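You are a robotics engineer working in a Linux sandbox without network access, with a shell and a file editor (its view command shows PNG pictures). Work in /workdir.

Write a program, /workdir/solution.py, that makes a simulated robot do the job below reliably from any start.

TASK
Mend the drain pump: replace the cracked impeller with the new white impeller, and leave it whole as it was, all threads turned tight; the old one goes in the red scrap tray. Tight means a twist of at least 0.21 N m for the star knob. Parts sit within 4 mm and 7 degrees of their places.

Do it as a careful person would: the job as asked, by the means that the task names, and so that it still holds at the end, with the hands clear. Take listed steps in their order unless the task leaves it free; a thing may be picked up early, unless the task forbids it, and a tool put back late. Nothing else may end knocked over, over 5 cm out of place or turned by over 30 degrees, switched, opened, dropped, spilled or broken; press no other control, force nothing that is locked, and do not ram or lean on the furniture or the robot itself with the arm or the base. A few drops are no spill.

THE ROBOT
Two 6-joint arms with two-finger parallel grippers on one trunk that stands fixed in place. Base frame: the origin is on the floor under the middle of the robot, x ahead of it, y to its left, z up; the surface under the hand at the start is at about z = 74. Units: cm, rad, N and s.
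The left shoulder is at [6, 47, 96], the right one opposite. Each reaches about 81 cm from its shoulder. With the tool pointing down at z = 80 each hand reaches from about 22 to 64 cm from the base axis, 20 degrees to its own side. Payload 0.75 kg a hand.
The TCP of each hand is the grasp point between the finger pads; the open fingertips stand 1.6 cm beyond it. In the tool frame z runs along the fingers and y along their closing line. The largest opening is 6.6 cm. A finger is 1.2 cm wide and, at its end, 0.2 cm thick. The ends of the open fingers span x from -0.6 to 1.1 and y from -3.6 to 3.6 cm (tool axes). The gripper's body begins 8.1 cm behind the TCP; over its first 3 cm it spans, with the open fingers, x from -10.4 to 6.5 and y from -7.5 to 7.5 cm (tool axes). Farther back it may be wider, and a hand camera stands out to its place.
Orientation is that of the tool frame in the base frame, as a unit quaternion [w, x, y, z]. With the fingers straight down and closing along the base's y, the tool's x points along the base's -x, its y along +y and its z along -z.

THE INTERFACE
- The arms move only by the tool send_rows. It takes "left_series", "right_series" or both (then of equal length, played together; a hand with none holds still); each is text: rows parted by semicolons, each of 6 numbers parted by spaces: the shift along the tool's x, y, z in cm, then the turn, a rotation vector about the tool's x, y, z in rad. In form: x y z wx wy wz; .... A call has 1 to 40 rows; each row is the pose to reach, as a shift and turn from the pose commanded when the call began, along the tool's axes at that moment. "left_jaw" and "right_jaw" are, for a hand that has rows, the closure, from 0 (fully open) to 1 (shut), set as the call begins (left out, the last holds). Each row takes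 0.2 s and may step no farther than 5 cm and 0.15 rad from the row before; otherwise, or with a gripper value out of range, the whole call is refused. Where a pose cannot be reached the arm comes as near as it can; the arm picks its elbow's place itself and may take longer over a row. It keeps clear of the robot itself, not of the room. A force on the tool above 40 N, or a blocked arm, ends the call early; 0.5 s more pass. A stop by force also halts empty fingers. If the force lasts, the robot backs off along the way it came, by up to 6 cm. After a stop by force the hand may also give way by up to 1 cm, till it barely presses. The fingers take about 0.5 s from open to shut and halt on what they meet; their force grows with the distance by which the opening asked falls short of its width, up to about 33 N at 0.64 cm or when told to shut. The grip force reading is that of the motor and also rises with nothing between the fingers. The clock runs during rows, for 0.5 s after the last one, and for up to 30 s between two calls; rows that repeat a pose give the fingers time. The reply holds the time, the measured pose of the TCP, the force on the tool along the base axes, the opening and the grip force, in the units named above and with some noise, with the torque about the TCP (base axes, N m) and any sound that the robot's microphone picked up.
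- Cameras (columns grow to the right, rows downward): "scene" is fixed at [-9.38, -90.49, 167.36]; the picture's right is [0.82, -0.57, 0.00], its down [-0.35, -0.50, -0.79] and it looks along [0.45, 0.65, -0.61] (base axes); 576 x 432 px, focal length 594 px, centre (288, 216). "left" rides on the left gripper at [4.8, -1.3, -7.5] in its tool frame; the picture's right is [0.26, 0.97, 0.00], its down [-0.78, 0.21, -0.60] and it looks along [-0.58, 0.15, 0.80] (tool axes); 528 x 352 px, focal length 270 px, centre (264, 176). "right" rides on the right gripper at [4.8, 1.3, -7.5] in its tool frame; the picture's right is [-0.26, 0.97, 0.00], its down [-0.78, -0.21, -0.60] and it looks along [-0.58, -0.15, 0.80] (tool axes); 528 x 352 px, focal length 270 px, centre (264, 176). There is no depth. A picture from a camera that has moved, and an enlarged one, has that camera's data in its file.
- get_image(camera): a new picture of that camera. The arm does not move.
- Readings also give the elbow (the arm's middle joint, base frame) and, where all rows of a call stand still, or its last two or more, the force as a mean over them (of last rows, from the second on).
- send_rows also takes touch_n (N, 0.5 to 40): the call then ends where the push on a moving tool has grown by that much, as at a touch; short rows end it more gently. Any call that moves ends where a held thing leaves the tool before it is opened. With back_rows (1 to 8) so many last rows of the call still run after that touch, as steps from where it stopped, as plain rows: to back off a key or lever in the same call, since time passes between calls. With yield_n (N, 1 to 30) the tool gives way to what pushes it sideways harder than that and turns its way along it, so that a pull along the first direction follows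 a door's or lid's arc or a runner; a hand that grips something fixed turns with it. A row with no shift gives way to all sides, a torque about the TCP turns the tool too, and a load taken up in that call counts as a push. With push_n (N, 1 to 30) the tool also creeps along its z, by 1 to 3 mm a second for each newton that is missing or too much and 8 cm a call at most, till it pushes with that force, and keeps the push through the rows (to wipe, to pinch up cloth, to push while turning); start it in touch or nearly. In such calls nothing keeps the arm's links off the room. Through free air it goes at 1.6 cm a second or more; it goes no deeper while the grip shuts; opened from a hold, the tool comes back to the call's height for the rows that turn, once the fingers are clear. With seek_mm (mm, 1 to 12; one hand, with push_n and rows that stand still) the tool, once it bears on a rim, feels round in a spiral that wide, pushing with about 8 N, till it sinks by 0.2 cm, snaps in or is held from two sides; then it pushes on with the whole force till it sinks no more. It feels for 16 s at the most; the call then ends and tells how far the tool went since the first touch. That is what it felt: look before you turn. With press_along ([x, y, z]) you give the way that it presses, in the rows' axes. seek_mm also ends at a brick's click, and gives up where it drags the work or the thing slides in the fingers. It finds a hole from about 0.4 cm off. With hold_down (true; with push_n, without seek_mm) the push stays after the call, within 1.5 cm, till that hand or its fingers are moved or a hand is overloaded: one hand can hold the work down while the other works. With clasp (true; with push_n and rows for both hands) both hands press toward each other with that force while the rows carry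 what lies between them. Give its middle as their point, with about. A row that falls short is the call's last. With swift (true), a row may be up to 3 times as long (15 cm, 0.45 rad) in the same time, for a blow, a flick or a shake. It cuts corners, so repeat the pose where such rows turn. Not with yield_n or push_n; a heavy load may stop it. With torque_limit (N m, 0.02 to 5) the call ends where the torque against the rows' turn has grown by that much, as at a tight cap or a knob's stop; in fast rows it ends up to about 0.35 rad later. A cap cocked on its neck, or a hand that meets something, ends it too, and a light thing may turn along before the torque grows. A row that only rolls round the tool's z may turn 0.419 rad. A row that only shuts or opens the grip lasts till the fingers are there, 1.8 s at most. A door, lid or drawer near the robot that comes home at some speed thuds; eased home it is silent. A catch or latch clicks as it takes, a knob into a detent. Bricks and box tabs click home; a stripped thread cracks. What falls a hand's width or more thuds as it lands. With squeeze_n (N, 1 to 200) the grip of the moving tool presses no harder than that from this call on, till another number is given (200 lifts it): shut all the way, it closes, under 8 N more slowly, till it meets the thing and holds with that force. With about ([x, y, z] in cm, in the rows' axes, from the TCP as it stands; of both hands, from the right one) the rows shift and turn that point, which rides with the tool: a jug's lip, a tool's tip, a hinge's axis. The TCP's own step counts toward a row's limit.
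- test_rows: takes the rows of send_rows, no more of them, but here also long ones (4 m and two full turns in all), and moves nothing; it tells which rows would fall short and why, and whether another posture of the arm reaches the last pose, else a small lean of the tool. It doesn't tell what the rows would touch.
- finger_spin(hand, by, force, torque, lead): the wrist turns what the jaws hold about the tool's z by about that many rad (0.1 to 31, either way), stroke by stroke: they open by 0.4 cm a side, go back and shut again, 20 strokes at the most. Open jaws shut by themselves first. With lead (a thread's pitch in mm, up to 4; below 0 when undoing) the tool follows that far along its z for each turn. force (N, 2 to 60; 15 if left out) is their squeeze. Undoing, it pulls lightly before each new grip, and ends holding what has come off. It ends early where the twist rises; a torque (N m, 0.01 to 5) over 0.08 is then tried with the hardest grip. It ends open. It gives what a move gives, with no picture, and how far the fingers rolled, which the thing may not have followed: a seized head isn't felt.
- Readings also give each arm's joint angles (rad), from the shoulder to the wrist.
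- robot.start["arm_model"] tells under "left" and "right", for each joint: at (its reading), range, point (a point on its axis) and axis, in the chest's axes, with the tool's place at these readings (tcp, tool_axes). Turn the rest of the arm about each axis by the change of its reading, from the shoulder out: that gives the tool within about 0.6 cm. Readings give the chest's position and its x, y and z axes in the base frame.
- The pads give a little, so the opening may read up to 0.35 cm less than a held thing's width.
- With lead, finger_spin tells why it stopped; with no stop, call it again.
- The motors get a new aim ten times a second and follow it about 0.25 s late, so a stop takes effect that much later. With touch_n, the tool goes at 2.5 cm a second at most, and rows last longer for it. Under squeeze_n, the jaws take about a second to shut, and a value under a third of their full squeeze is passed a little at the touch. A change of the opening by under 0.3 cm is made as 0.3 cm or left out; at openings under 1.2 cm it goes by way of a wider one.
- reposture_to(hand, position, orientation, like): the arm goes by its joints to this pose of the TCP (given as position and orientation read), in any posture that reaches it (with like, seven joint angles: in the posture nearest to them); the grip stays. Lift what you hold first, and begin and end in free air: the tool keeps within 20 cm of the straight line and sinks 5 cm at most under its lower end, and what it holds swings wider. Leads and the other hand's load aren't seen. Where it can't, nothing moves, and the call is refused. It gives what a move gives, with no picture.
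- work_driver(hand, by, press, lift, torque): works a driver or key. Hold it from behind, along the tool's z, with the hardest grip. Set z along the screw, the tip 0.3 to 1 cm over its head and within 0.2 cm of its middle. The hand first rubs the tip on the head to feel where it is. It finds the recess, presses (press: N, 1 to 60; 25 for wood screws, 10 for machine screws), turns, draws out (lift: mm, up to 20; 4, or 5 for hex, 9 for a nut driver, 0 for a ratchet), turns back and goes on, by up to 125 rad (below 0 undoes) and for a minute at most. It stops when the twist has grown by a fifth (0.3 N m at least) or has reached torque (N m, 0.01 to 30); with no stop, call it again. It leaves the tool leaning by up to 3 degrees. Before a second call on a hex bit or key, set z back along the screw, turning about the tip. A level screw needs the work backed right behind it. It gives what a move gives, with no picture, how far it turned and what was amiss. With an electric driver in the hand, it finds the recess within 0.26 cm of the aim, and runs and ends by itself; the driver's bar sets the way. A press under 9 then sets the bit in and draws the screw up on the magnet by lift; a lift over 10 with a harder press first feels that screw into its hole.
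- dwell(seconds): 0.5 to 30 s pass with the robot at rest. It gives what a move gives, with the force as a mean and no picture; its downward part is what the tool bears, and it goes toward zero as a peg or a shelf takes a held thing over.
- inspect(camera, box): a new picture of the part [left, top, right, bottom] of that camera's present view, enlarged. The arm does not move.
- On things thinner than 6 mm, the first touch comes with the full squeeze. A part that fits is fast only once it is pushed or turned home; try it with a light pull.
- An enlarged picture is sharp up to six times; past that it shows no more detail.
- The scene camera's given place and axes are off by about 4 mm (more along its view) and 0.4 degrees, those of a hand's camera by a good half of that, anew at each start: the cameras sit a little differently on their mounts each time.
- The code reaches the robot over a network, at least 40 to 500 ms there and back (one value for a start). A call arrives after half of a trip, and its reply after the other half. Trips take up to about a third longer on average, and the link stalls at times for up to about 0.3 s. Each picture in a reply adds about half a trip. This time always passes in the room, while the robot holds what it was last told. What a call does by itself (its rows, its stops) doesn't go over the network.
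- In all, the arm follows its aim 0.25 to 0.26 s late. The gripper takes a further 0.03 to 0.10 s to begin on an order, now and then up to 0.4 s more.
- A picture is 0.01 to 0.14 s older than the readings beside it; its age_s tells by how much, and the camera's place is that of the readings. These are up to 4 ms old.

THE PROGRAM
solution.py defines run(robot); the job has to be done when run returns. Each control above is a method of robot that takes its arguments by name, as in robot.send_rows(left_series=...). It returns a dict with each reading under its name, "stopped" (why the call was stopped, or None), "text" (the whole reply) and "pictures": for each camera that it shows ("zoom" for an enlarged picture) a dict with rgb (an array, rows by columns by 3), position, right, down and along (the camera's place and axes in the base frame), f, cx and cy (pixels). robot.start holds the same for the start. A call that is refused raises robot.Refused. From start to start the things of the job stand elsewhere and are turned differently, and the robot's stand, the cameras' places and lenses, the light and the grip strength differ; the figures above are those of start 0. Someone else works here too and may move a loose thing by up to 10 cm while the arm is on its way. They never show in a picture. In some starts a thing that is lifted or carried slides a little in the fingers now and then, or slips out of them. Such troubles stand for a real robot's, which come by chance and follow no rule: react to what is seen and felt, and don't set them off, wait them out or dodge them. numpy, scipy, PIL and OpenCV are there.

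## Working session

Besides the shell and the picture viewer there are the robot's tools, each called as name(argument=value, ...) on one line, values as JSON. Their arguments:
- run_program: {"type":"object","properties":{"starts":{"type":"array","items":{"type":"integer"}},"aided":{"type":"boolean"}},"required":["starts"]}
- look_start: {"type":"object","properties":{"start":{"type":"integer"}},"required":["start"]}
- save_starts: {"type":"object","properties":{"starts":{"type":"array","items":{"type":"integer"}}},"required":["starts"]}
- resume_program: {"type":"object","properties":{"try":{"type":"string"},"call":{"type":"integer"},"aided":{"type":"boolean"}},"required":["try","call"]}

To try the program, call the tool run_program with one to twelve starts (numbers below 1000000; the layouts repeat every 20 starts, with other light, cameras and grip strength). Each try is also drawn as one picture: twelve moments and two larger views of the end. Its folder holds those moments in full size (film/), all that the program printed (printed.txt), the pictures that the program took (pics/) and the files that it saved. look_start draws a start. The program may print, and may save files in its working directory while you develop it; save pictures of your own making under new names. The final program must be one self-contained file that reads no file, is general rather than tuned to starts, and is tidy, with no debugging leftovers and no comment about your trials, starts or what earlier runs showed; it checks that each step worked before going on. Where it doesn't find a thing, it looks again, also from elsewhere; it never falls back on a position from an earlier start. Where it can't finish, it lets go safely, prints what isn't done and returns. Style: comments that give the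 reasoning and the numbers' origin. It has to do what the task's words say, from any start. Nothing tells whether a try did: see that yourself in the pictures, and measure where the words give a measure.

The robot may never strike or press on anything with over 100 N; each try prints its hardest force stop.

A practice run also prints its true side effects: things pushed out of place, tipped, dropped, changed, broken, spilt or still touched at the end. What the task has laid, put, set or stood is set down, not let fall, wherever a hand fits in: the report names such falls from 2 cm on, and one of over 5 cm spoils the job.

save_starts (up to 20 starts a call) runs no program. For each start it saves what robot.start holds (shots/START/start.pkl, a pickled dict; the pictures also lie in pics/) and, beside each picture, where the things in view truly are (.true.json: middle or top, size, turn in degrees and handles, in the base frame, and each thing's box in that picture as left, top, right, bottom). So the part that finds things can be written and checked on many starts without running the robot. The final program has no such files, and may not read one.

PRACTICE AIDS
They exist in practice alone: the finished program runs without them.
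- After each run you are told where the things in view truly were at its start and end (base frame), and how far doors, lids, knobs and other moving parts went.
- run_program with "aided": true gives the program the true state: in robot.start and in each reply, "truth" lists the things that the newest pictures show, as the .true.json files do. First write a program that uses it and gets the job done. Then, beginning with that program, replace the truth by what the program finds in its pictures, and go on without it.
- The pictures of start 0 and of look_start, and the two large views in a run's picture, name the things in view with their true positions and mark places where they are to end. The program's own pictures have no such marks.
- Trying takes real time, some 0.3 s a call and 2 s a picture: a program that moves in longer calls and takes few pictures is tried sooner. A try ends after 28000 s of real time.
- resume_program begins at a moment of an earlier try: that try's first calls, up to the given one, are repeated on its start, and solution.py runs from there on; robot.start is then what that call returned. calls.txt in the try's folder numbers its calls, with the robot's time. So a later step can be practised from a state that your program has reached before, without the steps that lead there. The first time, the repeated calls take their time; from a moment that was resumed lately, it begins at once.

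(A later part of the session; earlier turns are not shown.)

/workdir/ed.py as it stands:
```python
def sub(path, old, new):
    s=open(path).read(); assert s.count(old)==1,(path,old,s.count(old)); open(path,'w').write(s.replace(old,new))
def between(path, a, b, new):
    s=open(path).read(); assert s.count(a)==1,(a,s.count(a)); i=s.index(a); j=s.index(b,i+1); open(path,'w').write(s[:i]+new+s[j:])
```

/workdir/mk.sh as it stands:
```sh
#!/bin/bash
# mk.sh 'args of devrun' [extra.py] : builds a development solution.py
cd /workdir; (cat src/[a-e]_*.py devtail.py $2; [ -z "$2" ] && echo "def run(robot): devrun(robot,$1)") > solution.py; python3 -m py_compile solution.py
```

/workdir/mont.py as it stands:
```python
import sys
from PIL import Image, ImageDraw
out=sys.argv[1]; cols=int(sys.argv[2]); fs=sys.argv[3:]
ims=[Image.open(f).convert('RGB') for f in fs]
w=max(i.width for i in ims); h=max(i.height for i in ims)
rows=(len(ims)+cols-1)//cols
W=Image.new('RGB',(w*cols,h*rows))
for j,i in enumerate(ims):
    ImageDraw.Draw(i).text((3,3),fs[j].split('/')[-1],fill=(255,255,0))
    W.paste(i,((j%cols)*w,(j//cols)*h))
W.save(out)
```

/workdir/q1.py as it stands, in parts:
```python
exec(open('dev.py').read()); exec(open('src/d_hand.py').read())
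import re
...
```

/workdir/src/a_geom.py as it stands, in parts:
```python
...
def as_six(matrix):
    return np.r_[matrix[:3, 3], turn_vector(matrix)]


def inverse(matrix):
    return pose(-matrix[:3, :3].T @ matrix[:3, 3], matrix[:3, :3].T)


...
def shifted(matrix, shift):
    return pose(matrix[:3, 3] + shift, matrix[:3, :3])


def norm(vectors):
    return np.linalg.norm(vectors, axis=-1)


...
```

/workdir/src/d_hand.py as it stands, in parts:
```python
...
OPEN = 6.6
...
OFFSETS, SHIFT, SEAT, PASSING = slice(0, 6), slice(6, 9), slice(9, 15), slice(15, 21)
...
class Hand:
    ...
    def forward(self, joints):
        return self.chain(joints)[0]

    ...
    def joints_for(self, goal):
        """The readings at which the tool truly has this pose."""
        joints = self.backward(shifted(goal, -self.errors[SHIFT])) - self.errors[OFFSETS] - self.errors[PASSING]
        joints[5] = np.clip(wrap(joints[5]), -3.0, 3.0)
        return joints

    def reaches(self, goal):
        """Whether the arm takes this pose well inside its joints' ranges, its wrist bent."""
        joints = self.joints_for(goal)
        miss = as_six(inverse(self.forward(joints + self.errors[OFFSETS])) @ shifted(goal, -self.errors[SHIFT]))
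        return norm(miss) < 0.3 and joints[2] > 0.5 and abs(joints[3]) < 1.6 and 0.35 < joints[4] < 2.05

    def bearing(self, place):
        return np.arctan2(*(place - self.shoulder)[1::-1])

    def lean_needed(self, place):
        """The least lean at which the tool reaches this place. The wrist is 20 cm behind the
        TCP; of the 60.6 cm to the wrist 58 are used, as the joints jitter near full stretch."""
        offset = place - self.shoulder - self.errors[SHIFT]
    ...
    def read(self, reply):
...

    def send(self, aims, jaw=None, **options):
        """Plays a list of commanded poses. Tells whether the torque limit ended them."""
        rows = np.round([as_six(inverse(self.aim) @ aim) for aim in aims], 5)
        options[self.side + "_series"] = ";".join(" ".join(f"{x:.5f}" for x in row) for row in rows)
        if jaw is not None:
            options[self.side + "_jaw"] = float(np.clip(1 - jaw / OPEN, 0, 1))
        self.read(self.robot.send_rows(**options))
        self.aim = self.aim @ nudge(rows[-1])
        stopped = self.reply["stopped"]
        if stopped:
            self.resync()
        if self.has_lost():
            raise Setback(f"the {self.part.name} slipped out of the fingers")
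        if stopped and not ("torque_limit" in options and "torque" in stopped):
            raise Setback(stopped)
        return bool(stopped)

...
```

View /workdir/runs/039_start17/film.png

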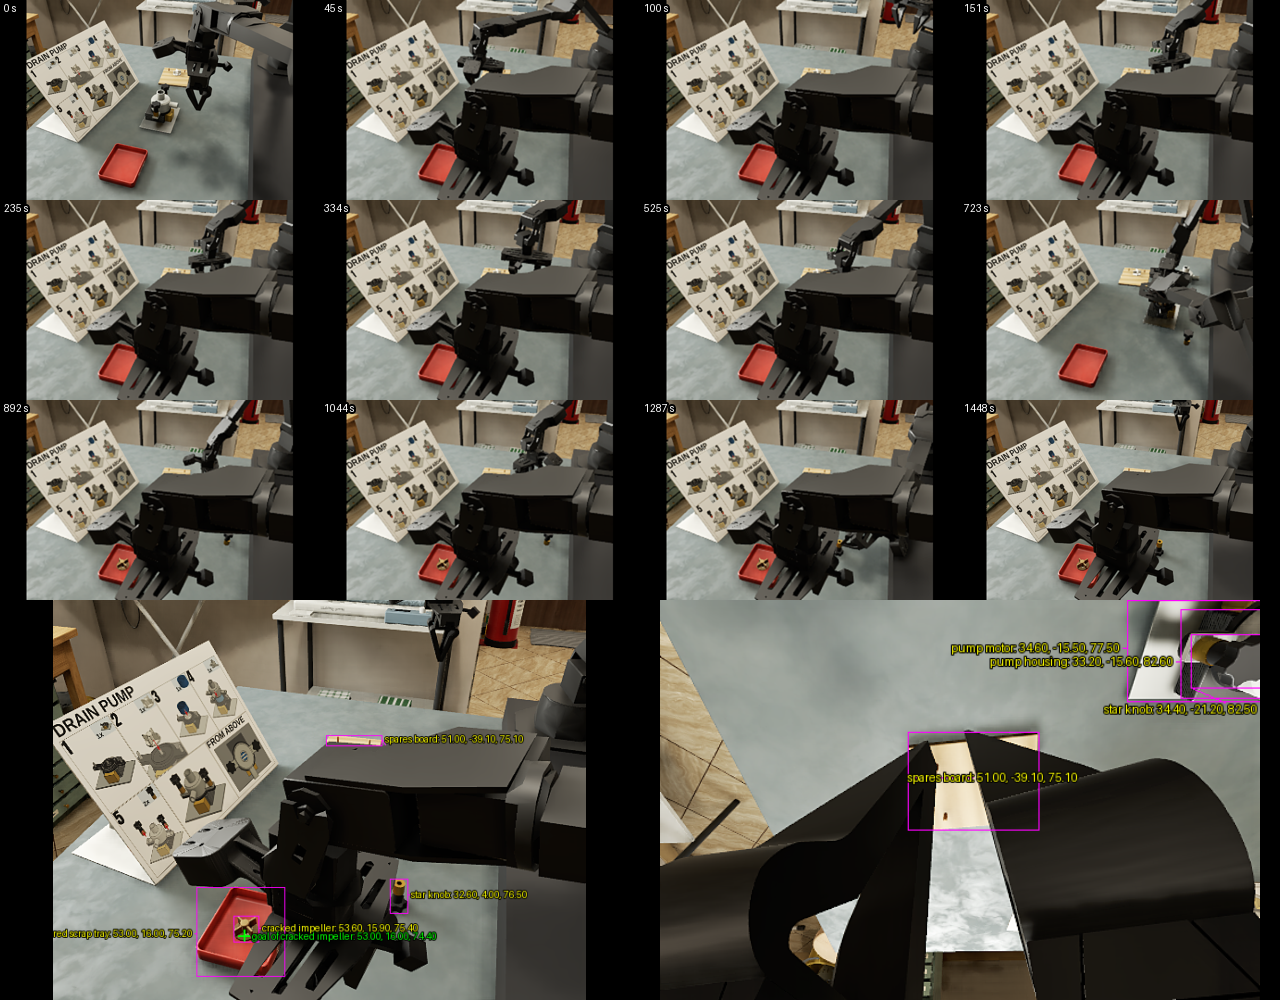

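```bash
cd /workdir && cat ed.py && python3 - <<'EOF'
from ed import *
between('src/d_hand.py','    def reaches(self, goal):','    def bearing(self','''    def reaches(self, goal):
        """Whether the arm takes this pose well inside its joints' ranges, its wrist bent, and
        with 2 cm to spare to the robot's trunk."""
        joints = self.joints_for(goal)
        miss = as_six(inverse(self.forward(joints + self.errors[OFFSETS])) @ shifted(goal, -self.errors[SHIFT]))
        if norm(miss) > 0.3 or joints[2] < 0.5 or abs(joints[3]) > 1.6 or not 0.35 < joints[4] < 2.05:
            return False
        aims = [self.forward(between) for between in np.linspace(self.joints, joints, 6)[1:]]
        aims.append(shifted(aims[-1], [-2, 0, 0]))
        return "fall short" not in self.robot.test_rows(**self.series(aims)[1])["text"]

''')
sub('src/d_hand.py','''    def send(self, aims, jaw=None, **options):
        """Plays a list of commanded poses. Tells whether the torque limit ended them."""
        rows = np.round([as_six(inverse(self.aim) @ aim) for aim in aims], 5)
        options[self.side + "_series"] = ";".join(" ".join(f"{x:.5f}" for x in row) for row in rows)
        if jaw is not None:
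            options[self.side + "_jaw"] = float(np.clip(1 - jaw / OPEN, 0, 1))
        self.read(self.robot.send_rows(**options))
''','''    def series(self, aims):
        """The rows for these commanded poses, as numbers and as a call's argument."""
        rows = np.round([as_six(inverse(self.aim) @ aim) for aim in aims], 5)
        return rows, {self.side + "_series": ";".join(" ".join(f"{x:.5f}" for x in row) for row in rows)}

    def send(self, aims, jaw=None, **options):
        """Plays a list of commanded poses. Tells whether the torque limit ended them."""
        rows, series = self.series(aims)
        if jaw is not None:
            options[self.side + "_jaw"] = float(np.clip(1 - jaw / OPEN, 0, 1))
        self.read(self.robot.send_rows(**series, **options))
''')
EOF
sed -n '/def reaches/,/def lean_needed/p' src/d_hand.py; ./mk.sh "'036_start17','11_1',11"; grep CKPT runs/036_start17/log.txt
```

```text
def sub(path, old, new):
    s=open(path).read(); assert s.count(old)==1,(path,old,s.count(old)); open(path,'w').write(s.replace(old,new))
def between(path, a, b, new):
    s=open(path).read(); assert s.count(a)==1,(a,s.count(a)); i=s.index(a); j=s.index(b,i+1); open(path,'w').write(s[:i]+new+s[j:])
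    def reaches(self, goal):
        """Whether the arm takes this pose well inside its joints' ranges, its wrist bent, and
        with 2 cm to spare to the robot's trunk."""
        joints = self.joints_for(goal)
        miss = as_six(inverse(self.forward(joints + self.errors[OFFSETS])) @ shifted(goal, -self.errors[SHIFT]))
        if norm(miss) > 0.3 or joints[2] < 0.5 or abs(joints[3]) > 1.6 or not 0.35 < joints[4] < 2.05:
            return False
        aims = [self.forward(between) for between in np.linspace(self.joints, joints, 6)[1:]]
        aims.append(shifted(aims[-1], [-2, 0, 0]))
        return "fall short" not in self.robot.test_rows(**self.series(aims)[1])["text"]

    def bearing(self, place):
        return np.arctan2(*(place - self.shoulder)[1::-1])

    def lean_needed(self, place):
CKPT 1 15
CKPT 2 43
CKPT 3 131
CKPT 4 229
CKPT 5 254
CKPT 6 279
CKPT 7 344
CKPT 8 381
CKPT 9 412
CKPT 10 446
CKPT 11 567
CKPT 11_1 576
CKPT 11_2 634
CKPT 11_3 649
CKPT 11_4 704
CKPT 11_5 755
```

resume_program(try="036_start17", call=576, aided=true)

```text
start 17: the program ran to its end; ended at 1674 s after 256 calls; force stops 0; side effects: none; picture: runs/040_start17/film.png
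truly, at the start (base frame, cm): pump motor middle [49.0, -9.0, 77.5], turned -90.0 degrees; pump housing middle [47.6, -9.0, 82.6], turned -90.0 degrees; white impeller middle [50.7, -41.6, 75.8], turned 116.0 degrees; star knob middle [49.0, -3.3, 82.5], turned -90.0 degrees; star knob middle [49.0, -14.7, 82.5], turned -90.0 degrees; scrap top [53.0, 16.0, 74.4], turned -90.0 degrees; red scrap tray middle [53.0, 16.0, 75.2], turned -90.0 degrees
truly, at the end (base frame, cm): pump motor middle [34.6, -15.5, 77.5], turned -91.0 degrees; pump housing middle [33.2, -15.6, 82.6], turned -91.0 degrees; star knob middle [26.0, -4.5, 75.3], turned 24.0 degrees; star knob middle [34.4, -21.2, 82.5], turned 39.0 degrees; cracked impeller middle [53.6, 15.9, 75.4], turned -33.0 degrees; scrap top [53.0, 16.0, 74.4], turned -90.0 degrees; spares board middle [51.0, -39.1, 75.1], turned -85.0 degrees; red scrap tray middle [53.0, 16.0, 75.2], turned -90.0 degrees
#699 Setback in screwing on the second knob : the fingers can't get at the fallen second knob
#747 Setback in screwing on the second knob : the second knob is nowhere to be seen
#781 Setback in screwing on the second knob : the fingers can't get at the fallen second knob
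#827 Setback in screwing on the second knob : the second knob is nowhere to be seen
#827 GIVING UP
```

```bash
cd /workdir && cut -c1-260 runs/040_start17/log.txt | head -150
```

```text
=== STEP 11 screwing on the second knob attempt 1 cpu 0
   #583 r obs pump True 0.87/713 [ 34.63 -15.42  74.01] y-2.0 t0.1
--- recovered ['white impeller', 'lint guard', 'housing', 'first knob']
   #585 spot second knob [24.39 -2.44 74.01] [(0.96, 63), (0.93, 64), (0.78, 63), (0.74, 64), (0.48, 80), (0.44, 76)] [32.64  3.91 79.27] y85.2 t178.3
   #587 spot second knob [32.7   3.97 73.75] [(0.89, 104), (0.87, 102), (0.85, 102), (0.71, 107), (0.45, 88), (0.45, 86)] [32.57  3.93 79.43] y120.4 t178.7
   #587 r obs second knob True 0.86/107 [32.55  3.91 79.49] y106.1 t178.7
   !!#588 test_rows {} right hand would fall short: row 5, 6 (row 5: the arm would meet the robot's body; short by 1.3 cm and 0.279 rad; no clear posture reaches the last pose from here; it does with the tool turned by [0.07, 0.262, 0.0] rad about the base axe
   !!#589 test_rows {} right hand would fall short: row 5, 6 (row 5: the arm would meet the robot's body; short by 1.9 cm and 0.401 rad; no clear posture reaches the last pose from here; it does with the tool turned by [-0.035, 0.262, 0.0] rad about the base a
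   !!#590 test_rows {} right hand would fall short: row 5, 6 (row 5: the arm would meet the robot's body; short by 1.8 cm and 0.349 rad; no clear posture reaches the last pose from here; it does with the tool turned by [-0.14, 0.227, 0.0] rad about the base ax
   !!#591 test_rows {} every row is in reach
   !!#592 test_rows {} every row is in reach
   #595 r obs second knob True 0.87/128 [32.66  4.05 79.17] y157.1 t179.7
   #598 settled [-0.2   0.31  0.33] mm
   #599 r obs second knob True 0.82/164 [32.67  4.07 79.17] y-6.4 t179.8
   #602 settled [-0.11 -0.45  3.23] mm
   #603 r shut t 1297.9 [33.28  3.57 78.92] gap 1.66 F [ 1.1  2.5 -0.7] M [-0.08, 0.02, -0.01] q6 1.368
   #604 hold second knob 0.69/88 [-0.87  0.07 -0.2 ] y-39.0 t145.6
   !!#605 test_rows {} right hand would fall short: row 4, 5, 6 (row 4: the arm would meet the robot's body; short by 2.8 cm and 0.367 rad; no clear posture reaches the last pose from here)
   !!#606 test_rows {} right hand would fall short: row 4, 5, 6 (row 4: the arm would meet the robot's body; short by 2.1 cm and 0.384 rad; no clear posture reaches the last pose from here)
   !!#607 test_rows {} right hand would fall short: row 4, 5, 6 (row 4: the arm would meet the robot's body; short by 2.3 cm and 0.297 rad; no clear posture reaches the last pose from here)
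   !!#608 test_rows {} right hand would fall short: row 4, 5, 6 (row 4: the arm would meet the robot's body; short by 2.1 cm and 0.349 rad; no clear posture reaches the last pose from here)
   !!#609 test_rows {} right hand would fall short: row 4, 5, 6 (row 4: the arm would meet the robot's body; short by 1.6 cm and 0.192 rad; no clear posture reaches the last pose from here)
   !!#610 test_rows {} right hand would fall short: row 4, 5, 6 (row 4: the arm would meet the robot's body; short by 1.9 cm and 0.314 rad; no clear posture reaches the last pose from here)
   !!#611 test_rows {} right hand would fall short: row 4, 5, 6 (row 4: the arm would meet the robot's body; short by 1.5 cm and 0.175 rad; no clear posture reaches the last pose from here)
   !!#612 test_rows {} right hand would fall short: row 4, 5, 6 (row 4: the arm would meet the robot's body; short by 1.7 cm and 0.279 rad; no clear posture reaches the last pose from here)
   !!#613 test_rows {} right hand would fall short: row 4, 5, 6 (row 4: the arm would meet the robot's body; short by 1.4 cm and 0.175 rad; no clear posture reaches the last pose from here)
   !!#614 test_rows {} right hand would fall short: row 4, 5, 6 (row 4: the arm would meet the robot's body; short by 1.5 cm and 0.227 rad; no clear posture reaches the last pose from here)
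   !!#615 test_rows {} right hand would fall short: row 5, 6 (row 5: joint 6 at its end (1 is at the shoulder); short by 0.2 cm and 0.838 rad; another posture of the arm reaches the last pose)
   !!#616 test_rows {} right hand would fall short: row 4, 5, 6 (row 4: the arm would meet the robot's body; short by 0.7 cm and 0.122 rad; no clear posture reaches the last pose from here)
   !!#617 test_rows {} right hand would fall short: row 4, 5, 6 (row 4: the arm would meet the robot's body; short by 1.3 cm and 0.157 rad; no clear posture reaches the last pose from here)
   !!#618 test_rows {} right hand would fall short: row 4, 5, 6 (row 4: the arm would meet the robot's body; short by 1.3 cm and 0.192 rad; no clear posture reaches the last pose from here)
   !!#619 test_rows {} right hand would fall short: row 5, 6 (row 5: joint 6 at its end (1 is at the shoulder); short by 0.2 cm and 0.838 rad; another posture of the arm reaches the last pose)
   !!#620 test_rows {} right hand would fall short: row 4, 5, 6 (row 4: the arm would meet the robot's body; short by 0.6 cm and 0.122 rad; no clear posture reaches the last pose from here)
   !!#621 test_rows {} right hand would fall short: row 4, 5, 6 (row 4: the arm would meet the robot's body; short by 1.3 cm and 0.14 rad; no clear posture reaches the last pose from here)
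   !!#622 test_rows {} right hand would fall short: row 4, 5, 6 (row 4: the arm would meet the robot's body; short by 1.1 cm and 0.157 rad; no clear posture reaches the last pose from here)
   !!#623 test_rows {} right hand would fall short: row 5, 6 (row 5: the arm would meet the robot's body; short by 5.7 cm and 0.384 rad; no clear posture reaches the last pose from here)
   !!#624 test_rows {} right hand would fall short: row 5, 6 (row 5: joint 6 at its end (1 is at the shoulder); short by 0.2 cm and 0.838 rad; another posture of the arm reaches the last pose)
   !!#625 test_rows {} right hand would fall short: row 4, 5, 6 (row 4: the arm would meet the robot's body; short by 0.5 cm and 0.087 rad; no clear posture reaches the last pose from here)
   !!#626 test_rows {} right hand would fall short: row 4, 5, 6 (row 4: the arm would meet the robot's body; short by 1.1 cm and 0.14 rad; no clear posture reaches the last pose from here)
   !!#627 test_rows {} right hand would fall short: row 4, 5, 6 (row 4: the arm would meet the robot's body; short by 1.1 cm and 0.157 rad; no clear posture reaches the last pose from here)
   !!#628 test_rows {} right hand would fall short: row 5, 6 (row 5: the arm would meet the robot's body; short by 5.4 cm and 0.367 rad; no clear posture reaches the last pose from here)
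   !!#629 test_rows {} right hand would fall short: row 5, 6 (row 5: joint 6 at its end (1 is at the shoulder); short by 0.2 cm and 0.838 rad; another posture of the arm reaches the last pose)
   !!#630 test_rows {} right hand would fall short: row 5, 6 (row 5: the arm would meet the robot's body; short by 2.0 cm and 0.297 rad; no clear posture reaches the last pose from here)
   !!#631 test_rows {} right hand would fall short: row 4, 5, 6 (row 4: the arm would meet the robot's body; short by 1.1 cm and 0.122 rad; no clear posture reaches the last pose from here)
   !!#632 test_rows {} right hand would fall short: row 4, 5, 6 (row 4: the arm would meet the robot's body; short by 0.9 cm and 0.122 rad; no clear posture reaches the last pose from here)
   !!#633 test_rows {} right hand would fall short: row 5, 6 (row 5: the arm would meet the robot's body; short by 5.0 cm and 0.367 rad; no clear posture reaches the last pose from here)
   !!#634 test_rows {} right hand would fall short: row 5, 6 (row 5: joint 6 at its end (1 is at the shoulder); short by 0.2 cm and 0.838 rad; another posture of the arm reaches the last pose)
   !!#635 test_rows {} right hand would fall short: row 5, 6 (row 5: the arm would meet the robot's body; short by 1.0 cm and 0.14 rad; no clear posture reaches the last pose from here; it does with the tool turned by [0.157, 0.471, -0.175] rad about the base 
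   !!#636 test_rows {} right hand would fall short: row 4, 5, 6 (row 4: the arm would meet the robot's body; short by 0.8 cm and 0.105 rad; no clear posture reaches the last pose from here)
   !!#637 test_rows {} right hand would fall short: row 4, 5, 6 (row 4: the arm would meet the robot's body; short by 0.8 cm and 0.105 rad; no clear posture reaches the last pose from here)
   !!#638 test_rows {} right hand would fall short: row 5, 6 (row 5: the arm would meet the robot's body; short by 4.7 cm and 0.367 rad; no clear posture reaches the last pose from here)
   !!#639 test_rows {} right hand would fall short: row 5, 6 (row 5: joint 6 at its end (1 is at the shoulder); short by 0.2 cm and 0.838 rad; another posture of the arm reaches the last pose)
   !!#640 test_rows {} right hand would fall short: row 6 (row 6: the arm would meet the robot's body; short by 2.1 cm and 0.0 rad; no clear posture reaches the last pose from here; it does with the tool turned by [0.157, 0.471, -0.157] rad about the base axes
   !!#641 test_rows {} right hand would fall short: row 4, 5, 6 (row 4: the arm would meet the robot's body; short by 0.8 cm and 0.105 rad; no clear posture reaches the last pose from here)
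   !!#642 test_rows {} right hand would fall short: row 4, 5, 6 (row 4: the arm would meet the robot's body; short by 0.6 cm and 0.07 rad; no clear posture reaches the last pose from here)
   !!#643 test_rows {} right hand would fall short: row 5, 6 (row 5: the arm would meet the robot's body; short by 4.2 cm and 0.367 rad; no clear posture reaches the last pose from here)
   !!#644 test_rows {} right hand would fall short: row 5, 6 (row 5: joint 6 at its end (1 is at the shoulder); short by 0.2 cm and 0.838 rad; another posture of the arm reaches the last pose)
   !!#645 test_rows {} right hand would fall short: row 6 (row 6: the arm would meet the robot's body; short by 1.9 cm and 0.0 rad; no clear posture reaches the last pose from here; it does with the tool turned by [0.157, 0.471, -0.14] rad about the base axes)
   !!#646 test_rows {} every row is in reach
   !!#647 test_rows {} every row is in reach
   #651 hold second knob 0.65/92 [-0.81  0.03 -0.35] y-37.8 t145.1
   #652 r push [-0. -0. -2.] goal [25.65 -4.   78.52] t 1319.7 [25.47 -4.34 78.38] gap 1.63 F [-1.8 -3.2 -0.2] M [0.04, -0.05, -0.04] q6 -1.316
   #658 spot second knob [25.64 -4.94 74.01] [(0.46, 65), (0.37, 84), (0.39, 75), (0.47, 50), (0.35, 77), (0.31, 96)] None
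   #660 spot second knob [30.    4.   74.01] [(0.94, 35), (0.51, 81), (0.47, 86), (0.46, 89), (0.43, 83), (0.62, 37)] None
   #662 spot second knob [ 30.   -14.    74.01] [(0.39, 74), (0.61, 27), (0.46, 33), (0.47, 26), (0.35, 34), (0.0, 0)] None
   #662 spot second knob [ 34.62 -15.42  79.91] [(0.7, 59), (0.56, 66), (0.52, 76), (0.4, 60), (0.76, 15), (0.52, 16)] None
   #664 spot second knob [50.    4.   74.01] [(0.54, 63), (0.55, 60), (0.53, 62), (0.42, 74), (0.39, 78), (0.4, 73)] None
   #666 spot second knob [ 50.   -14.    74.01] [(0.99, 18), (0.64, 34), (0.67, 22), (0.38, 70), (0.54, 24), (0.41, 40)] None
   #668 spot second knob [ 30.   -32.    74.01] [(0.74, 19), (0.41, 62), (0.8, 14), (0.39, 53), (0.89, 10), (0.37, 57)] None
   #670 spot second knob [ 50.   -32.    74.01] [(0.48, 76), (0.52, 61), (0.49, 60), (0.47, 62), (0.45, 64), (0.36, 78)] None
   #672 spot second knob [ 30.   -50.    74.01] [(0.46, 53), (0.29, 81), (0.26, 91), (0.25, 94), (0.25, 92), (0.24, 90)] None
   #674 spot second knob [ 50.   -50.    74.01] [(0.74, 38), (0.64, 45), (0.59, 46), (0.44, 66), (0.35, 70), (0.3, 91)] [ 39.46 -42.87  75.22] y33.6 t79.8
   #676 spot second knob [ 42.39 -42.64  73.96] [(0.38, 80), (0.31, 88), (0.29, 86), (0.29, 84), (0.24, 95), (0.25, 81)] None
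   #678 spot second knob [25.64 -4.94 74.01] [(0.55, 76), (0.46, 65), (0.47, 53), (0.36, 84), (0.37, 79), (0.37, 80)] None
   #680 spot second knob [30.    4.   74.01] [(0.82, 71), (0.41, 82), (0.38, 92), (0.39, 84), (0.36, 92), (0.37, 81)] [27.17 -6.74 75.07] y141.6 t80.4
   #682 spot second knob [26.03 -4.03 73.8 ] [(0.85, 85), (0.8, 93), (0.47, 96), (0.39, 111), (0.4, 99), (0.34, 106)] [27.02 -6.86 74.81] y141.9 t83.3
   #682 r obs second knob True 0.87/91 [27.1  -6.8  74.72] y144.2 t84.1
   !!#683 test_rows {} right hand would fall short: row 4, 5, 6 (row 4: the arm would meet the robot's body; short by 0.6 cm and 0.035 rad; no clear posture reaches the last pose from here)
   !!#684 test_rows {} right hand would fall short: row 5, 6 (row 5: the arm would meet the robot's body; short by 2.0 cm and 0.384 rad; no clear posture reaches the last pose from here)
   !!#685 test_rows {} right hand would fall short: row 5, 6 (row 5: the arm would meet the robot's body; short by 3.2 cm and 0.192 rad; no clear posture reaches the last pose from here; it does with the tool turned by [0.209, 0.454, -0.157] rad about the base
   !!#686 test_rows {} right hand would fall short: row 5, 6 (row 5: the arm would meet the robot's body; short by 1.9 cm and 0.349 rad; no clear posture reaches the last pose from here)
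   !!#687 test_rows {} right hand would fall short: row 5, 6 (row 5: the arm would meet the robot's body; short by 1.7 cm and 0.279 rad; no clear posture reaches the last pose from here; it does with the tool turned by [0.227, 0.436, -0.192] rad about the base
   !!#688 test_rows {} right hand would fall short: row 5, 6 (row 5: the arm would meet the robot's body; short by 2.5 cm and 0.14 rad; no clear posture reaches the last pose from here; it does with the tool turned by [0.209, 0.471, -0.122] rad about the base 
   !!#689 test_rows {} right hand would fall short: row 5, 6 (row 5: the arm would meet the robot's body; short by 1.9 cm and 0.105 rad; no clear posture reaches the last pose from here; it does with the tool turned by [0.192, 0.471, -0.105] rad about the base
   !!#690 test_rows {} right hand would fall short: row 5, 6 (row 5: the arm would meet the robot's body; short by 1.4 cm and 0.227 rad; no clear posture reaches the last pose from here; it does with the tool turned by [0.209, 0.454, -0.157] rad about the base
   !!#691 test_rows {} right hand would fall short: row 5, 6 (row 5: the arm would meet the robot's body; short by 1.5 cm and 0.087 rad; no clear posture reaches the last pose from here; it does with the tool turned by [0.192, 0.489, -0.07] rad about the base 
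   !!#692 test_rows {} right hand would fall short: row 5, 6 (row 5: the arm would meet the robot's body; short by 1.2 cm and 0.192 rad; no clear posture reaches the last pose from here; it does with the tool turned by [0.209, 0.471, -0.122] rad about the base
   !!#693 test_rows {} right hand would fall short: row 5, 6 (row 5: the arm would meet the robot's body; short by 1.1 cm and 0.07 rad; no clear posture reaches the last pose from here; it does with the tool turned by [0.192, 0.489, -0.035] rad about the base 
   !!#694 test_rows {} right hand would fall short: row 5, 6 (row 5: the arm would meet the robot's body; short by 1.1 cm and 0.157 rad; no clear posture reaches the last pose from here; it does with the tool turned by [0.192, 0.471, -0.105] rad about the base
   !!#695 test_rows {} right hand would fall short: row 5, 6 (row 5: the arm would meet the robot's body; short by 0.8 cm and 0.052 rad; no clear posture reaches the last pose from here; it does with the tool turned by [0.087, 0.244, 0.0] rad about the base ax
   !!#696 test_rows {} right hand would fall short: row 5, 6 (row 5: the arm would meet the robot's body; short by 1.0 cm and 0.14 rad; no clear posture reaches the last pose from here; it does with the tool turned by [0.192, 0.489, -0.07] rad about the base a
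   !!#697 test_rows {} right hand would fall short: row 5, 6 (row 5: the arm would meet the robot's body; short by 0.6 cm and 0.035 rad; no clear posture reaches the last pose from here; it does with the tool turned by [-0.105, 0.244, 0.017] rad about the base
   !!#698 test_rows {} right hand would fall short: row 5, 6 (row 5: the arm would meet the robot's body; short by 0.8 cm and 0.105 rad; no clear posture reaches the last pose from here; it does with the tool turned by [-0.209, 0.471, -0.052] rad about the bas
   !!#699 test_rows {} right hand would fall short: row 6 (row 6: the arm would meet the robot's body; short by 1.9 cm and 0.0 rad; no clear posture reaches the last pose from here; it does with the tool turned by [-0.105, 0.227, 0.052] rad about the base axes
>>>> Setback in screwing on the second knob : the fingers can't get at the fallen second knob
     at screw_on:1552 > fetch:1178 > take_fallen:1159
CKPT 11_2 699
      truth motor [34.6, -15.5, 77.5] y-91.0 t0 | housing [33.2, -15.6, 82.6] y-91.0 t0 | knob [26.0, -4.5, 75.3] y24.0 t81 | impeller [53.6, 15.9, 75.4] y-33.0 t0 | scrap None y-90.0 tNone | tray [53.0, 16.0, 75.2] y-90.0 t0 | board [51.0, -39.1, 75.1] y-85.0
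=== STEP 11 screwing on the second knob attempt 2 cpu 22
   #705 r obs pump True 0.86/714 [ 34.62 -15.43  74.01] y-1.9 t0.1
--- recovered ['white impeller', 'lint guard', 'housing', 'first knob']
   #707 spot second knob [27.1  -6.8  74.01] [(0.71, 26), (0.59, 35), (0.42, 61), (0.58, 30), (0.81, 15), (0.38, 68)] None
   #707 spot second knob [ 34.61 -15.42  79.91] [(0.68, 38), (0.46, 66), (0.48, 57), (0.37, 76), (0.75, 15), (0.58, 16)] None
   #709 spot second knob [ 30.   -14.    74.01] [(0.99, 20), (0.59, 28), (0.68, 20), (0.47, 39), (0.0, 0), (0.0, 0)] None
   #709 spot second knob [ 34.61 -15.42  79.91] [(0.59, 50), (0.89, 21), (0.48, 67), (0.46, 43), (0.77, 12), (0.55, 17)] None
   #711 spot second knob [30.    4.   74.01] [(0.54, 78), (0.48, 86), (0.53, 68), (0.71, 37), (0.43, 82), (0.45, 69)] None
   #713 spot second knob [ 50.   -14.    74.01] [(0.99, 13), (0.37, 72), (0.55, 31), (0.6, 25), (0.42, 45), (0.38, 46)] None
   #715 spot second knob [50.    4.   74.01] [(0.59, 61), (0.58, 60), (0.56, 61), (0.49, 63), (0.41, 71), (0.38, 73)] [52.78 14.85 75.39] y28.7 t82.6
   #718 spot second knob [55.74 14.78 74.06] [(0.5, 108), (0.49, 109), (0.46, 107), (0.43, 116), (0.43, 112), (0.43, 105)] None
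   #721 spot second knob [ 30.   -32.    74.01] [(0.38, 59), (0.37, 62), (0.37, 56), (0.6, 21), (0.55, 19), (0.53, 20)] None
   #723 spot second knob [ 50.   -32.    74.01] [(0.48, 65), (0.47, 62), (0.44, 56), (0.35, 87), (0.42, 58), (0.33, 80)] None
   #725 spot second knob [ 30.   -50.    74.01] [(0.29, 97), (0.34, 67), (0.3, 75), (0.26, 93), (0.26, 89), (0.27, 81)] None
   #727 spot second knob [ 50.   -50.    74.01] [(0.61, 46), (0.59, 49), (0.53, 53), (0.4, 65), (0.38, 64), (0.32, 86)] [ 39.44 -42.14  75.27] y37.1 t79.7
   #729 spot second knob [ 42.36 -41.85  74.01] [(0.36, 77), (0.32, 89), (0.29, 83), (0.25, 97), (0.25, 84), (0.23, 96)] None
   #731 spot second knob [27.1  -6.8  74.01] [(0.5, 64), (0.75, 24), (0.39, 80), (0.37, 75), (0.35, 80), (0.6, 26)] None
   #731 spot second knob [ 34.61 -15.42  79.91] [(0.46, 84), (0.44, 91), (0.48, 69), (0.46, 74), (0.42, 77), (0.77, 21)] None
   #733 spot second knob [ 30.   -14.    74.01] [(0.62, 41), (0.47, 67), (0.44, 76), (0.5, 49), (0.4, 66), (0.46, 48)] None
   #733 spot second knob [ 34.61 -15.42  79.91] [(0.57, 84), (0.6, 47), (0.54, 46), (0.54, 44), (0.55, 41), (0.33, 54)] None
   #735 spot second knob [30.    4.   74.01] [(0.46, 84), (0.45, 82), (0.45, 75), (0.41, 74), (0.37, 92), (0.39, 75)] None
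   #737 spot second knob [ 50.   -14.    74.01] [(0.6, 61), (0.53, 55), (0.43, 66), (0.45, 57), (0.44, 59), (0.4, 63)] None
   #739 spot second knob [50.    4.   74.01] [(0.54, 62), (0.49, 59), (0.49, 58), (0.48, 59), (0.43, 71), (0.47, 56)] None
   #741 spot second knob [ 30.   -32.    74.01] [(0.55, 54), (0.48, 62), (0.75, 23), (0.52, 41), (0.74, 19), (0.46, 48)] None
   #743 spot second knob [ 50.   -32.    74.01] [(0.39, 80), (0.49, 43), (0.37, 42), (0.38, 38), (0.3, 61), (0.34, 46)] None
   #745 spot second knob [ 30.   -50.    74.01] [(0.55, 38), (0.35, 60), (0.34, 60), (0.33, 62), (0.32, 58), (0.3, 64)] None
   #747 spot second knob [ 50.   -50.    74.01] [(0.86, 26), (0.81, 27), (0.44, 53), (0.39, 65), (0.36, 66), (0.36, 61)] None
>>>> Setback in screwing on the second knob : the second knob is nowhere to be seen
     at screw_on:1552 > fetch:1172 > find:1007
CKPT 11_3 747
      truth motor [34.6, -15.5, 77.5] y-91.0 t0 | housing [33.2, -15.6, 82.6] y-91.0 t0 | knob [26.0, -4.5, 75.3] y24.0 t81 | impeller [53.6, 15.9, 75.4] y-33.0 t0 | scrap None y-90.0 tNone | board [51.0, -39.1, 75.1] y-85.0 t0 | tray [53.0, 16.0, 75.2] y-90.0
=== STEP 11 screwing on the second knob attempt 3 cpu 52
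   #753 r obs pump True 0.87/714 [ 34.62 -15.43  74.01] y-1.9 t0.1
--- recovered ['white impeller', 'lint guard', 'housing', 'first knob']
   #755 spot second knob [27.1  -6.8  74.01] [(0.53, 55), (0.38, 88), (0.72, 24), (0.4, 75), (0.5, 48), (0.5, 45)] None
   #755 spot second knob [ 34.61 -15.42  79.91] [(0.61, 47), (0.61, 39), (0.42, 64), (0.43, 55), (0.41, 30), (0.38, 23)] None
   #757 spot second knob [ 30.   -14.    74.01] [(0.9, 23), (0.6, 27), (0.51, 37), (0.66, 22), (0.0, 0), (0.0, 0)] None
   #757 spot second knob [ 34.61 -15.42  79.91] [(0.69, 35), (0.49, 68), (0.34, 59), (0.52, 12), (0.39, 21), (0.37, 23)] None
   #759 spot second knob [30.    4.   74.01] [(0.85, 39), (0.52, 79), (0.54, 70), (0.48, 82), (0.61, 43), (0.48, 68)] [24.72 -3.88 74.57] y17.4 t0.8
   #761 spot second knob [24.72 -3.92 74.16] [(0.88, 91), (0.79, 84), (0.45, 94), (0.35, 108), (0.33, 110), (0.35, 92)] [27.08 -6.69 74.97] y147.0 t80.5
   #761 r obs second knob True 0.90/89 [27.1  -6.66 74.85] y146.3 t80.6
   !!#762 test_rows {} right hand would fall short: row 4, 5, 6 (row 4: the arm would meet the robot's body; short by 1.7 cm and 0.122 rad; no clear posture reaches the last pose from here)
   !!#763 test_rows {} right hand would fall short: row 5, 6 (row 5: the arm would meet the robot's body; short by 2.0 cm and 0.384 rad; no clear posture reaches the last pose from here)
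   !!#764 test_rows {} right hand would fall short: row 4, 5, 6 (row 4: the arm would meet the robot's body; short by 1.8 cm and 0.122 rad; no clear posture reaches the last pose from here)
   !!#765 test_rows {} right hand would fall short: row 4, 5, 6 (row 4: the arm would meet the robot's body; short by 1.3 cm and 0.087 rad; no clear posture reaches the last pose from here; it does with the tool turned by [0.209, 0.454, -0.157] rad about the b
   !!#766 test_rows {} right hand would fall short: row 5, 6 (row 5: the arm would meet the robot's body; short by 2.0 cm and 0.367 rad; no clear posture reaches the last pose from here)
   !!#767 test_rows {} right hand would fall short: row 5, 6 (row 5: the arm would meet the robot's body; short by 1.8 cm and 0.314 rad; no clear posture reaches the last pose from here)
   !!#768 test_rows {} right hand would fall short: row 4, 5, 6 (row 4: the arm would meet the robot's body; short by 0.7 cm and 0.052 rad; no clear posture reaches the last pose from here; it does with the tool turned by [0.192, 0.471, -0.14] rad about the ba
   !!#769 test_rows {} right hand would fall short: row 5, 6 (row 5: the arm would meet the robot's body; short by 1.8 cm and 0.105 rad; no clear posture reaches the last pose from here; it does with the tool turned by [0.192, 0.471, -0.105] rad about the base
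   !!#770 test_rows {} right hand would fall short: row 5, 6 (row 5: the arm would meet the robot's body; short by 1.6 cm and 0.262 rad; no clear posture reaches the last pose from here; it does with the tool turned by [0.209, 0.454, -0.157] rad about the base
   !!#771 test_rows {} right hand would fall short: row 5, 6 (row 5: the arm would meet the robot's body; short by 1.0 cm and 0.07 rad; no clear posture reaches the last pose from here; it does with the tool turned by [0.175, 0.489, -0.07] rad about the base a
   !!#772 test_rows {} right hand would fall short: row 5, 6 (row 5: the arm would meet the robot's body; short by 1.0 cm and 0.14 rad; no clear posture reaches the last pose from here; it does with the tool turned by [0.192, 0.471, -0.14] rad about the base a
```

```bash
cd /workdir && awk '/CKPT 11 567/,/CKPT 11_1/' runs/036_start17/log.txt | cut -c1-250; grep -n "truth" runs/036_start17/log.txt | cut -c1-330 | head -14
```

```text
CKPT 11 567
=== STEP 11 screwing on the second knob attempt 0 cpu 36
   #569 spot second knob [24.52 -2.51 74.01] [(0.91, 63), (0.89, 63), (0.89, 63), (0.89, 63), (0.53, 63), (0.59, 43)] [24.32 -2.58 74.31] y31.5 t0.2
   #571 spot second knob [24.32 -2.59 74.01] [(0.9, 91), (0.89, 91), (0.88, 91), (0.44, 92), (0.29, 90), (0.27, 88)] [24.38 -2.47 74.08] y31.1 t0.3
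   #571 r obs second knob True 0.89/88 [24.41 -2.43 73.97] y30.6 t0.5
   #574 r obs second knob True 0.82/111 [24.39 -2.44 73.9 ] y30.8 t0.7
   #575 settled [ 0.22  0.28 -0.2 ] mm
   #576 r obs second knob False 0.04/139 [24.39 -2.44 73.9 ] y30.8 t0.7
   FAIL see the second knob isn't where it was share 0.03 145
>>>> Setback in screwing on the second knob : the second knob isn't where it was
     at screw_on:1427 > fetch:1071 > reach:1054 > see:889
CKPT 11_1 576
9:      truth motor [49.0, -9.0, 77.5] y-90.0 t0 | housing [47.6, -9.0, 82.6] y-90.0 t0 | impeller [50.7, -41.6, 75.8] y116.0 t0 | knob [49.0, -3.3, 82.5] y-90.0 t0 | knob [49.0, -14.7, 82.5] y-90.0 t0
27:      truth motor [34.7, -15.4, 77.5] y-91.0 t0 | housing [33.2, -15.4, 82.6] y-91.0 t0 | impeller [50.7, -41.6, 75.8] y116.0 t0 | knob [34.7, -9.7, 82.5] y-91.0 t0 | knob [34.6, -21.1, 82.5] y-91.0 t0
97:      truth motor [34.6, -15.5, 77.5] y-92.0 t0 | housing [33.2, -15.5, 82.6] y-92.0 t0 | impeller [50.7, -41.6, 75.8] y116.0 t0 | knob [34.7, -9.8, 82.5] y-92.0 t0 | knob [24.9, -28.4, 76.5] y23.0 t0
167:      truth motor [34.5, -15.5, 77.5] y-92.0 t0 | housing [33.1, -15.4, 82.6] y-92.0 t0 | impeller [50.7, -41.6, 75.8] y116.0 t0 | knob [24.4, -2.7, 76.5] y23.0 t0 | knob [24.9, -28.4, 76.5] y23.0 t0
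185:      truth motor [34.5, -15.5, 77.5] y-92.0 t0 | housing [27.3, -43.4, 77.3] y-91.0 t0 | impeller [50.7, -41.6, 75.8] y116.0 t0 | knob [24.4, -2.7, 76.5] y23.0 t0 | knob [24.9, -28.4, 76.5] y23.0 t0
203:      truth motor [34.5, -15.5, 77.5] y-92.0 t0 | guard [34.6, -31.4, 75.4] y-91.0 t0 | housing [27.3, -43.4, 77.3] y-91.0 t0 | impeller [50.7, -41.6, 75.8] y116.0 t0 | knob [24.4, -2.7, 76.5] y23.0 t0 | knob [24.9, -28.4, 76.5] y23.0 t0
241:      truth motor [34.6, -15.5, 77.5] y-92.0 t0 | housing [27.3, -43.4, 77.3] y-91.0 t0 | impeller [50.7, -41.6, 75.8] y116.0 t0 | knob [24.4, -2.7, 76.5] y23.0 t0 | knob [24.9, -28.4, 76.5] y23.0 t0 | impeller [53.6, 15.9, 75.4] y-33.0 t0
281:      truth motor [34.6, -15.5, 77.5] y-92.0 t0 | housing [27.3, -43.4, 77.3] y-91.0 t0 | impeller [34.6, -15.5, 80.6] y179.0 t0 | knob [24.4, -2.7, 76.5] y23.0 t0 | knob [24.9, -28.4, 76.5] y23.0 t0 | impeller [53.6, 15.9, 75.4] y-33.0 t0
310:      truth motor [34.6, -15.5, 77.5] y-92.0 t0 | guard [34.6, -15.6, 80.7] y-92.0 t0 | housing [27.3, -43.4, 77.3] y-91.0 t0 | impeller [34.6, -15.5, 80.6] y179.0 t0 | knob [24.4, -2.7, 76.5] y23.0 t0 | knob [24.9, -28.4, 76.5] y23.0 t0 | impeller [53.6, 15.9, 75.4] y-33.0 t0
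343:      truth motor [34.6, -15.5, 77.5] y-92.0 t0 | guard [34.6, -15.6, 80.7] y-92.0 t0 | housing [33.1, -15.5, 82.6] y-91.0 t0 | impeller [34.6, -15.5, 80.6] y179.0 t0 | knob [24.4, -2.7, 76.5] y23.0 t0 | knob [24.9, -28.4, 76.5] y23.0 t0 | impeller [53.6, 15.9, 75.4] y-33.0 t0
444:      truth motor [34.6, -15.5, 77.5] y-91.0 t0 | housing [33.2, -15.6, 82.6] y-91.0 t0 | impeller [34.6, -15.5, 80.6] y179.0 t0 | knob [24.4, -2.7, 76.5] y23.0 t0 | knob [34.4, -21.2, 82.5] y39.0 t0 | impeller [53.6, 15.9, 75.4] y-33.0 t0
457:      truth motor [34.6, -15.5, 77.5] y-91.0 t0 | housing [33.2, -15.6, 82.6] y-91.0 t0 | impeller [34.6, -15.5, 80.6] y179.0 t0 | knob [32.6, 4.0, 76.5] y-108.0 t180 | knob [34.4, -21.2, 82.5] y39.0 t0 | impeller [53.6, 15.9, 75.4] y-33.0 t0 | scrap None y-90.0 tNone | tray [53.0, 16.0, 75.2] y-90.0 t0
489:      truth motor [34.6, -15.5, 77.5] y-91.0 t0 | housing [33.2, -15.6, 82.6] y-91.0 t0 | impeller [34.6, -15.5, 80.6] y179.0 t0 | knob [32.6, 4.0, 76.5] y-108.0 t180 | knob [34.4, -21.2, 82.5] y39.0 t0 | impeller [53.6, 15.9, 75.4] y-33.0 t0 | scrap None y-90.0 tNone | board [51.0, -39.1, 75.1] y-85.0 t0 | tray [53.0, 16.0,
501:      truth motor [34.6, -15.5, 77.5] y-91.0 t0 | housing [33.2, -15.6, 82.6] y-91.0 t0 | impeller [34.6, -15.5, 80.6] y179.0 t0 | knob [32.6, 4.0, 76.5] y-108.0 t180 | knob [34.4, -21.2, 82.5] y39.0 t0 | impeller [53.6, 15.9, 75.4] y-33.0 t0 | scrap None y-90.0 tNone | board [51.0, -39.1, 75.1] y-85.0 t0 | tray [53.0, 16.0,
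```

```bash
cd /workdir && export OMP_NUM_THREADS=1 && python3 mont.py m0.png 3 runs/040_start17/d0651*.jpg runs/040_start17/d0658*.jpg runs/040_start17/d0660*.jpg runs/040_start17/d0678*.jpg runs/040_start17/d0682_spot*.jpg runs/040_start17/d0707*.jpg runs/040_start17/d0711*.jpg runs/040_start17/d0731*.jpg runs/040_start17/d0755*.jpg 2>&1 | tail -1; ls runs/040_start17 | head -20
```

```text
FileNotFoundError: [Errno 2] No such file or directory: 'runs/040_start17/d0651*.jpg'
calls.txt
ck_11_2.pkl
ck_11_3.pkl
ck_11_4.pkl
ck_11_5.pkl
d0583_pump.jpg
d0585_spotsecondknob.jpg
d0587_spotsecondknob.jpg
d0595_secondknob.jpg
d0599_secondknob.jpg
d0658_spotsecondknob.jpg
d0660_spotsecondknob.jpg
d0662_spotsecondknob.jpg
d0664_spotsecondknob.jpg
d0666_spotsecondknob.jpg
d0668_spotsecondknob.jpg
d0670_spotsecondknob.jpg
d0672_spotsecondknob.jpg
d0674_spotsecondknob.jpg
d0676_spotsecondknob.jpg
```

```bash
cd /workdir && export OMP_NUM_THREADS=1 && python3 mont.py m0.png 3 runs/040_start17/d0599*.jpg runs/040_start17/d0658*.jpg runs/040_start17/d0660*.jpg runs/040_start17/d0678*.jpg runs/040_start17/d0682_spot*.jpg runs/040_start17/d0707*.jpg runs/040_start17/d0711*.jpg runs/040_start17/d0731*.jpg runs/040_start17/d0755*.jpg 2>&1 | tail -1; grep -n "^57[3-7] " runs/036_start17/calls.txt; ls runs/036_start17/d057*
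```

```text
573:573 1250.3 s send_rows
574:574 1250.3 s get_image
575:575 1253.2 s send_rows
576:576 1253.3 s get_image
577:577 1254.1 s reposture_to
runs/036_start17/d0571_spotsecondknob.jpg
runs/036_start17/d0574_secondknob.jpg
runs/036_start17/d0576_fail.jpg
```

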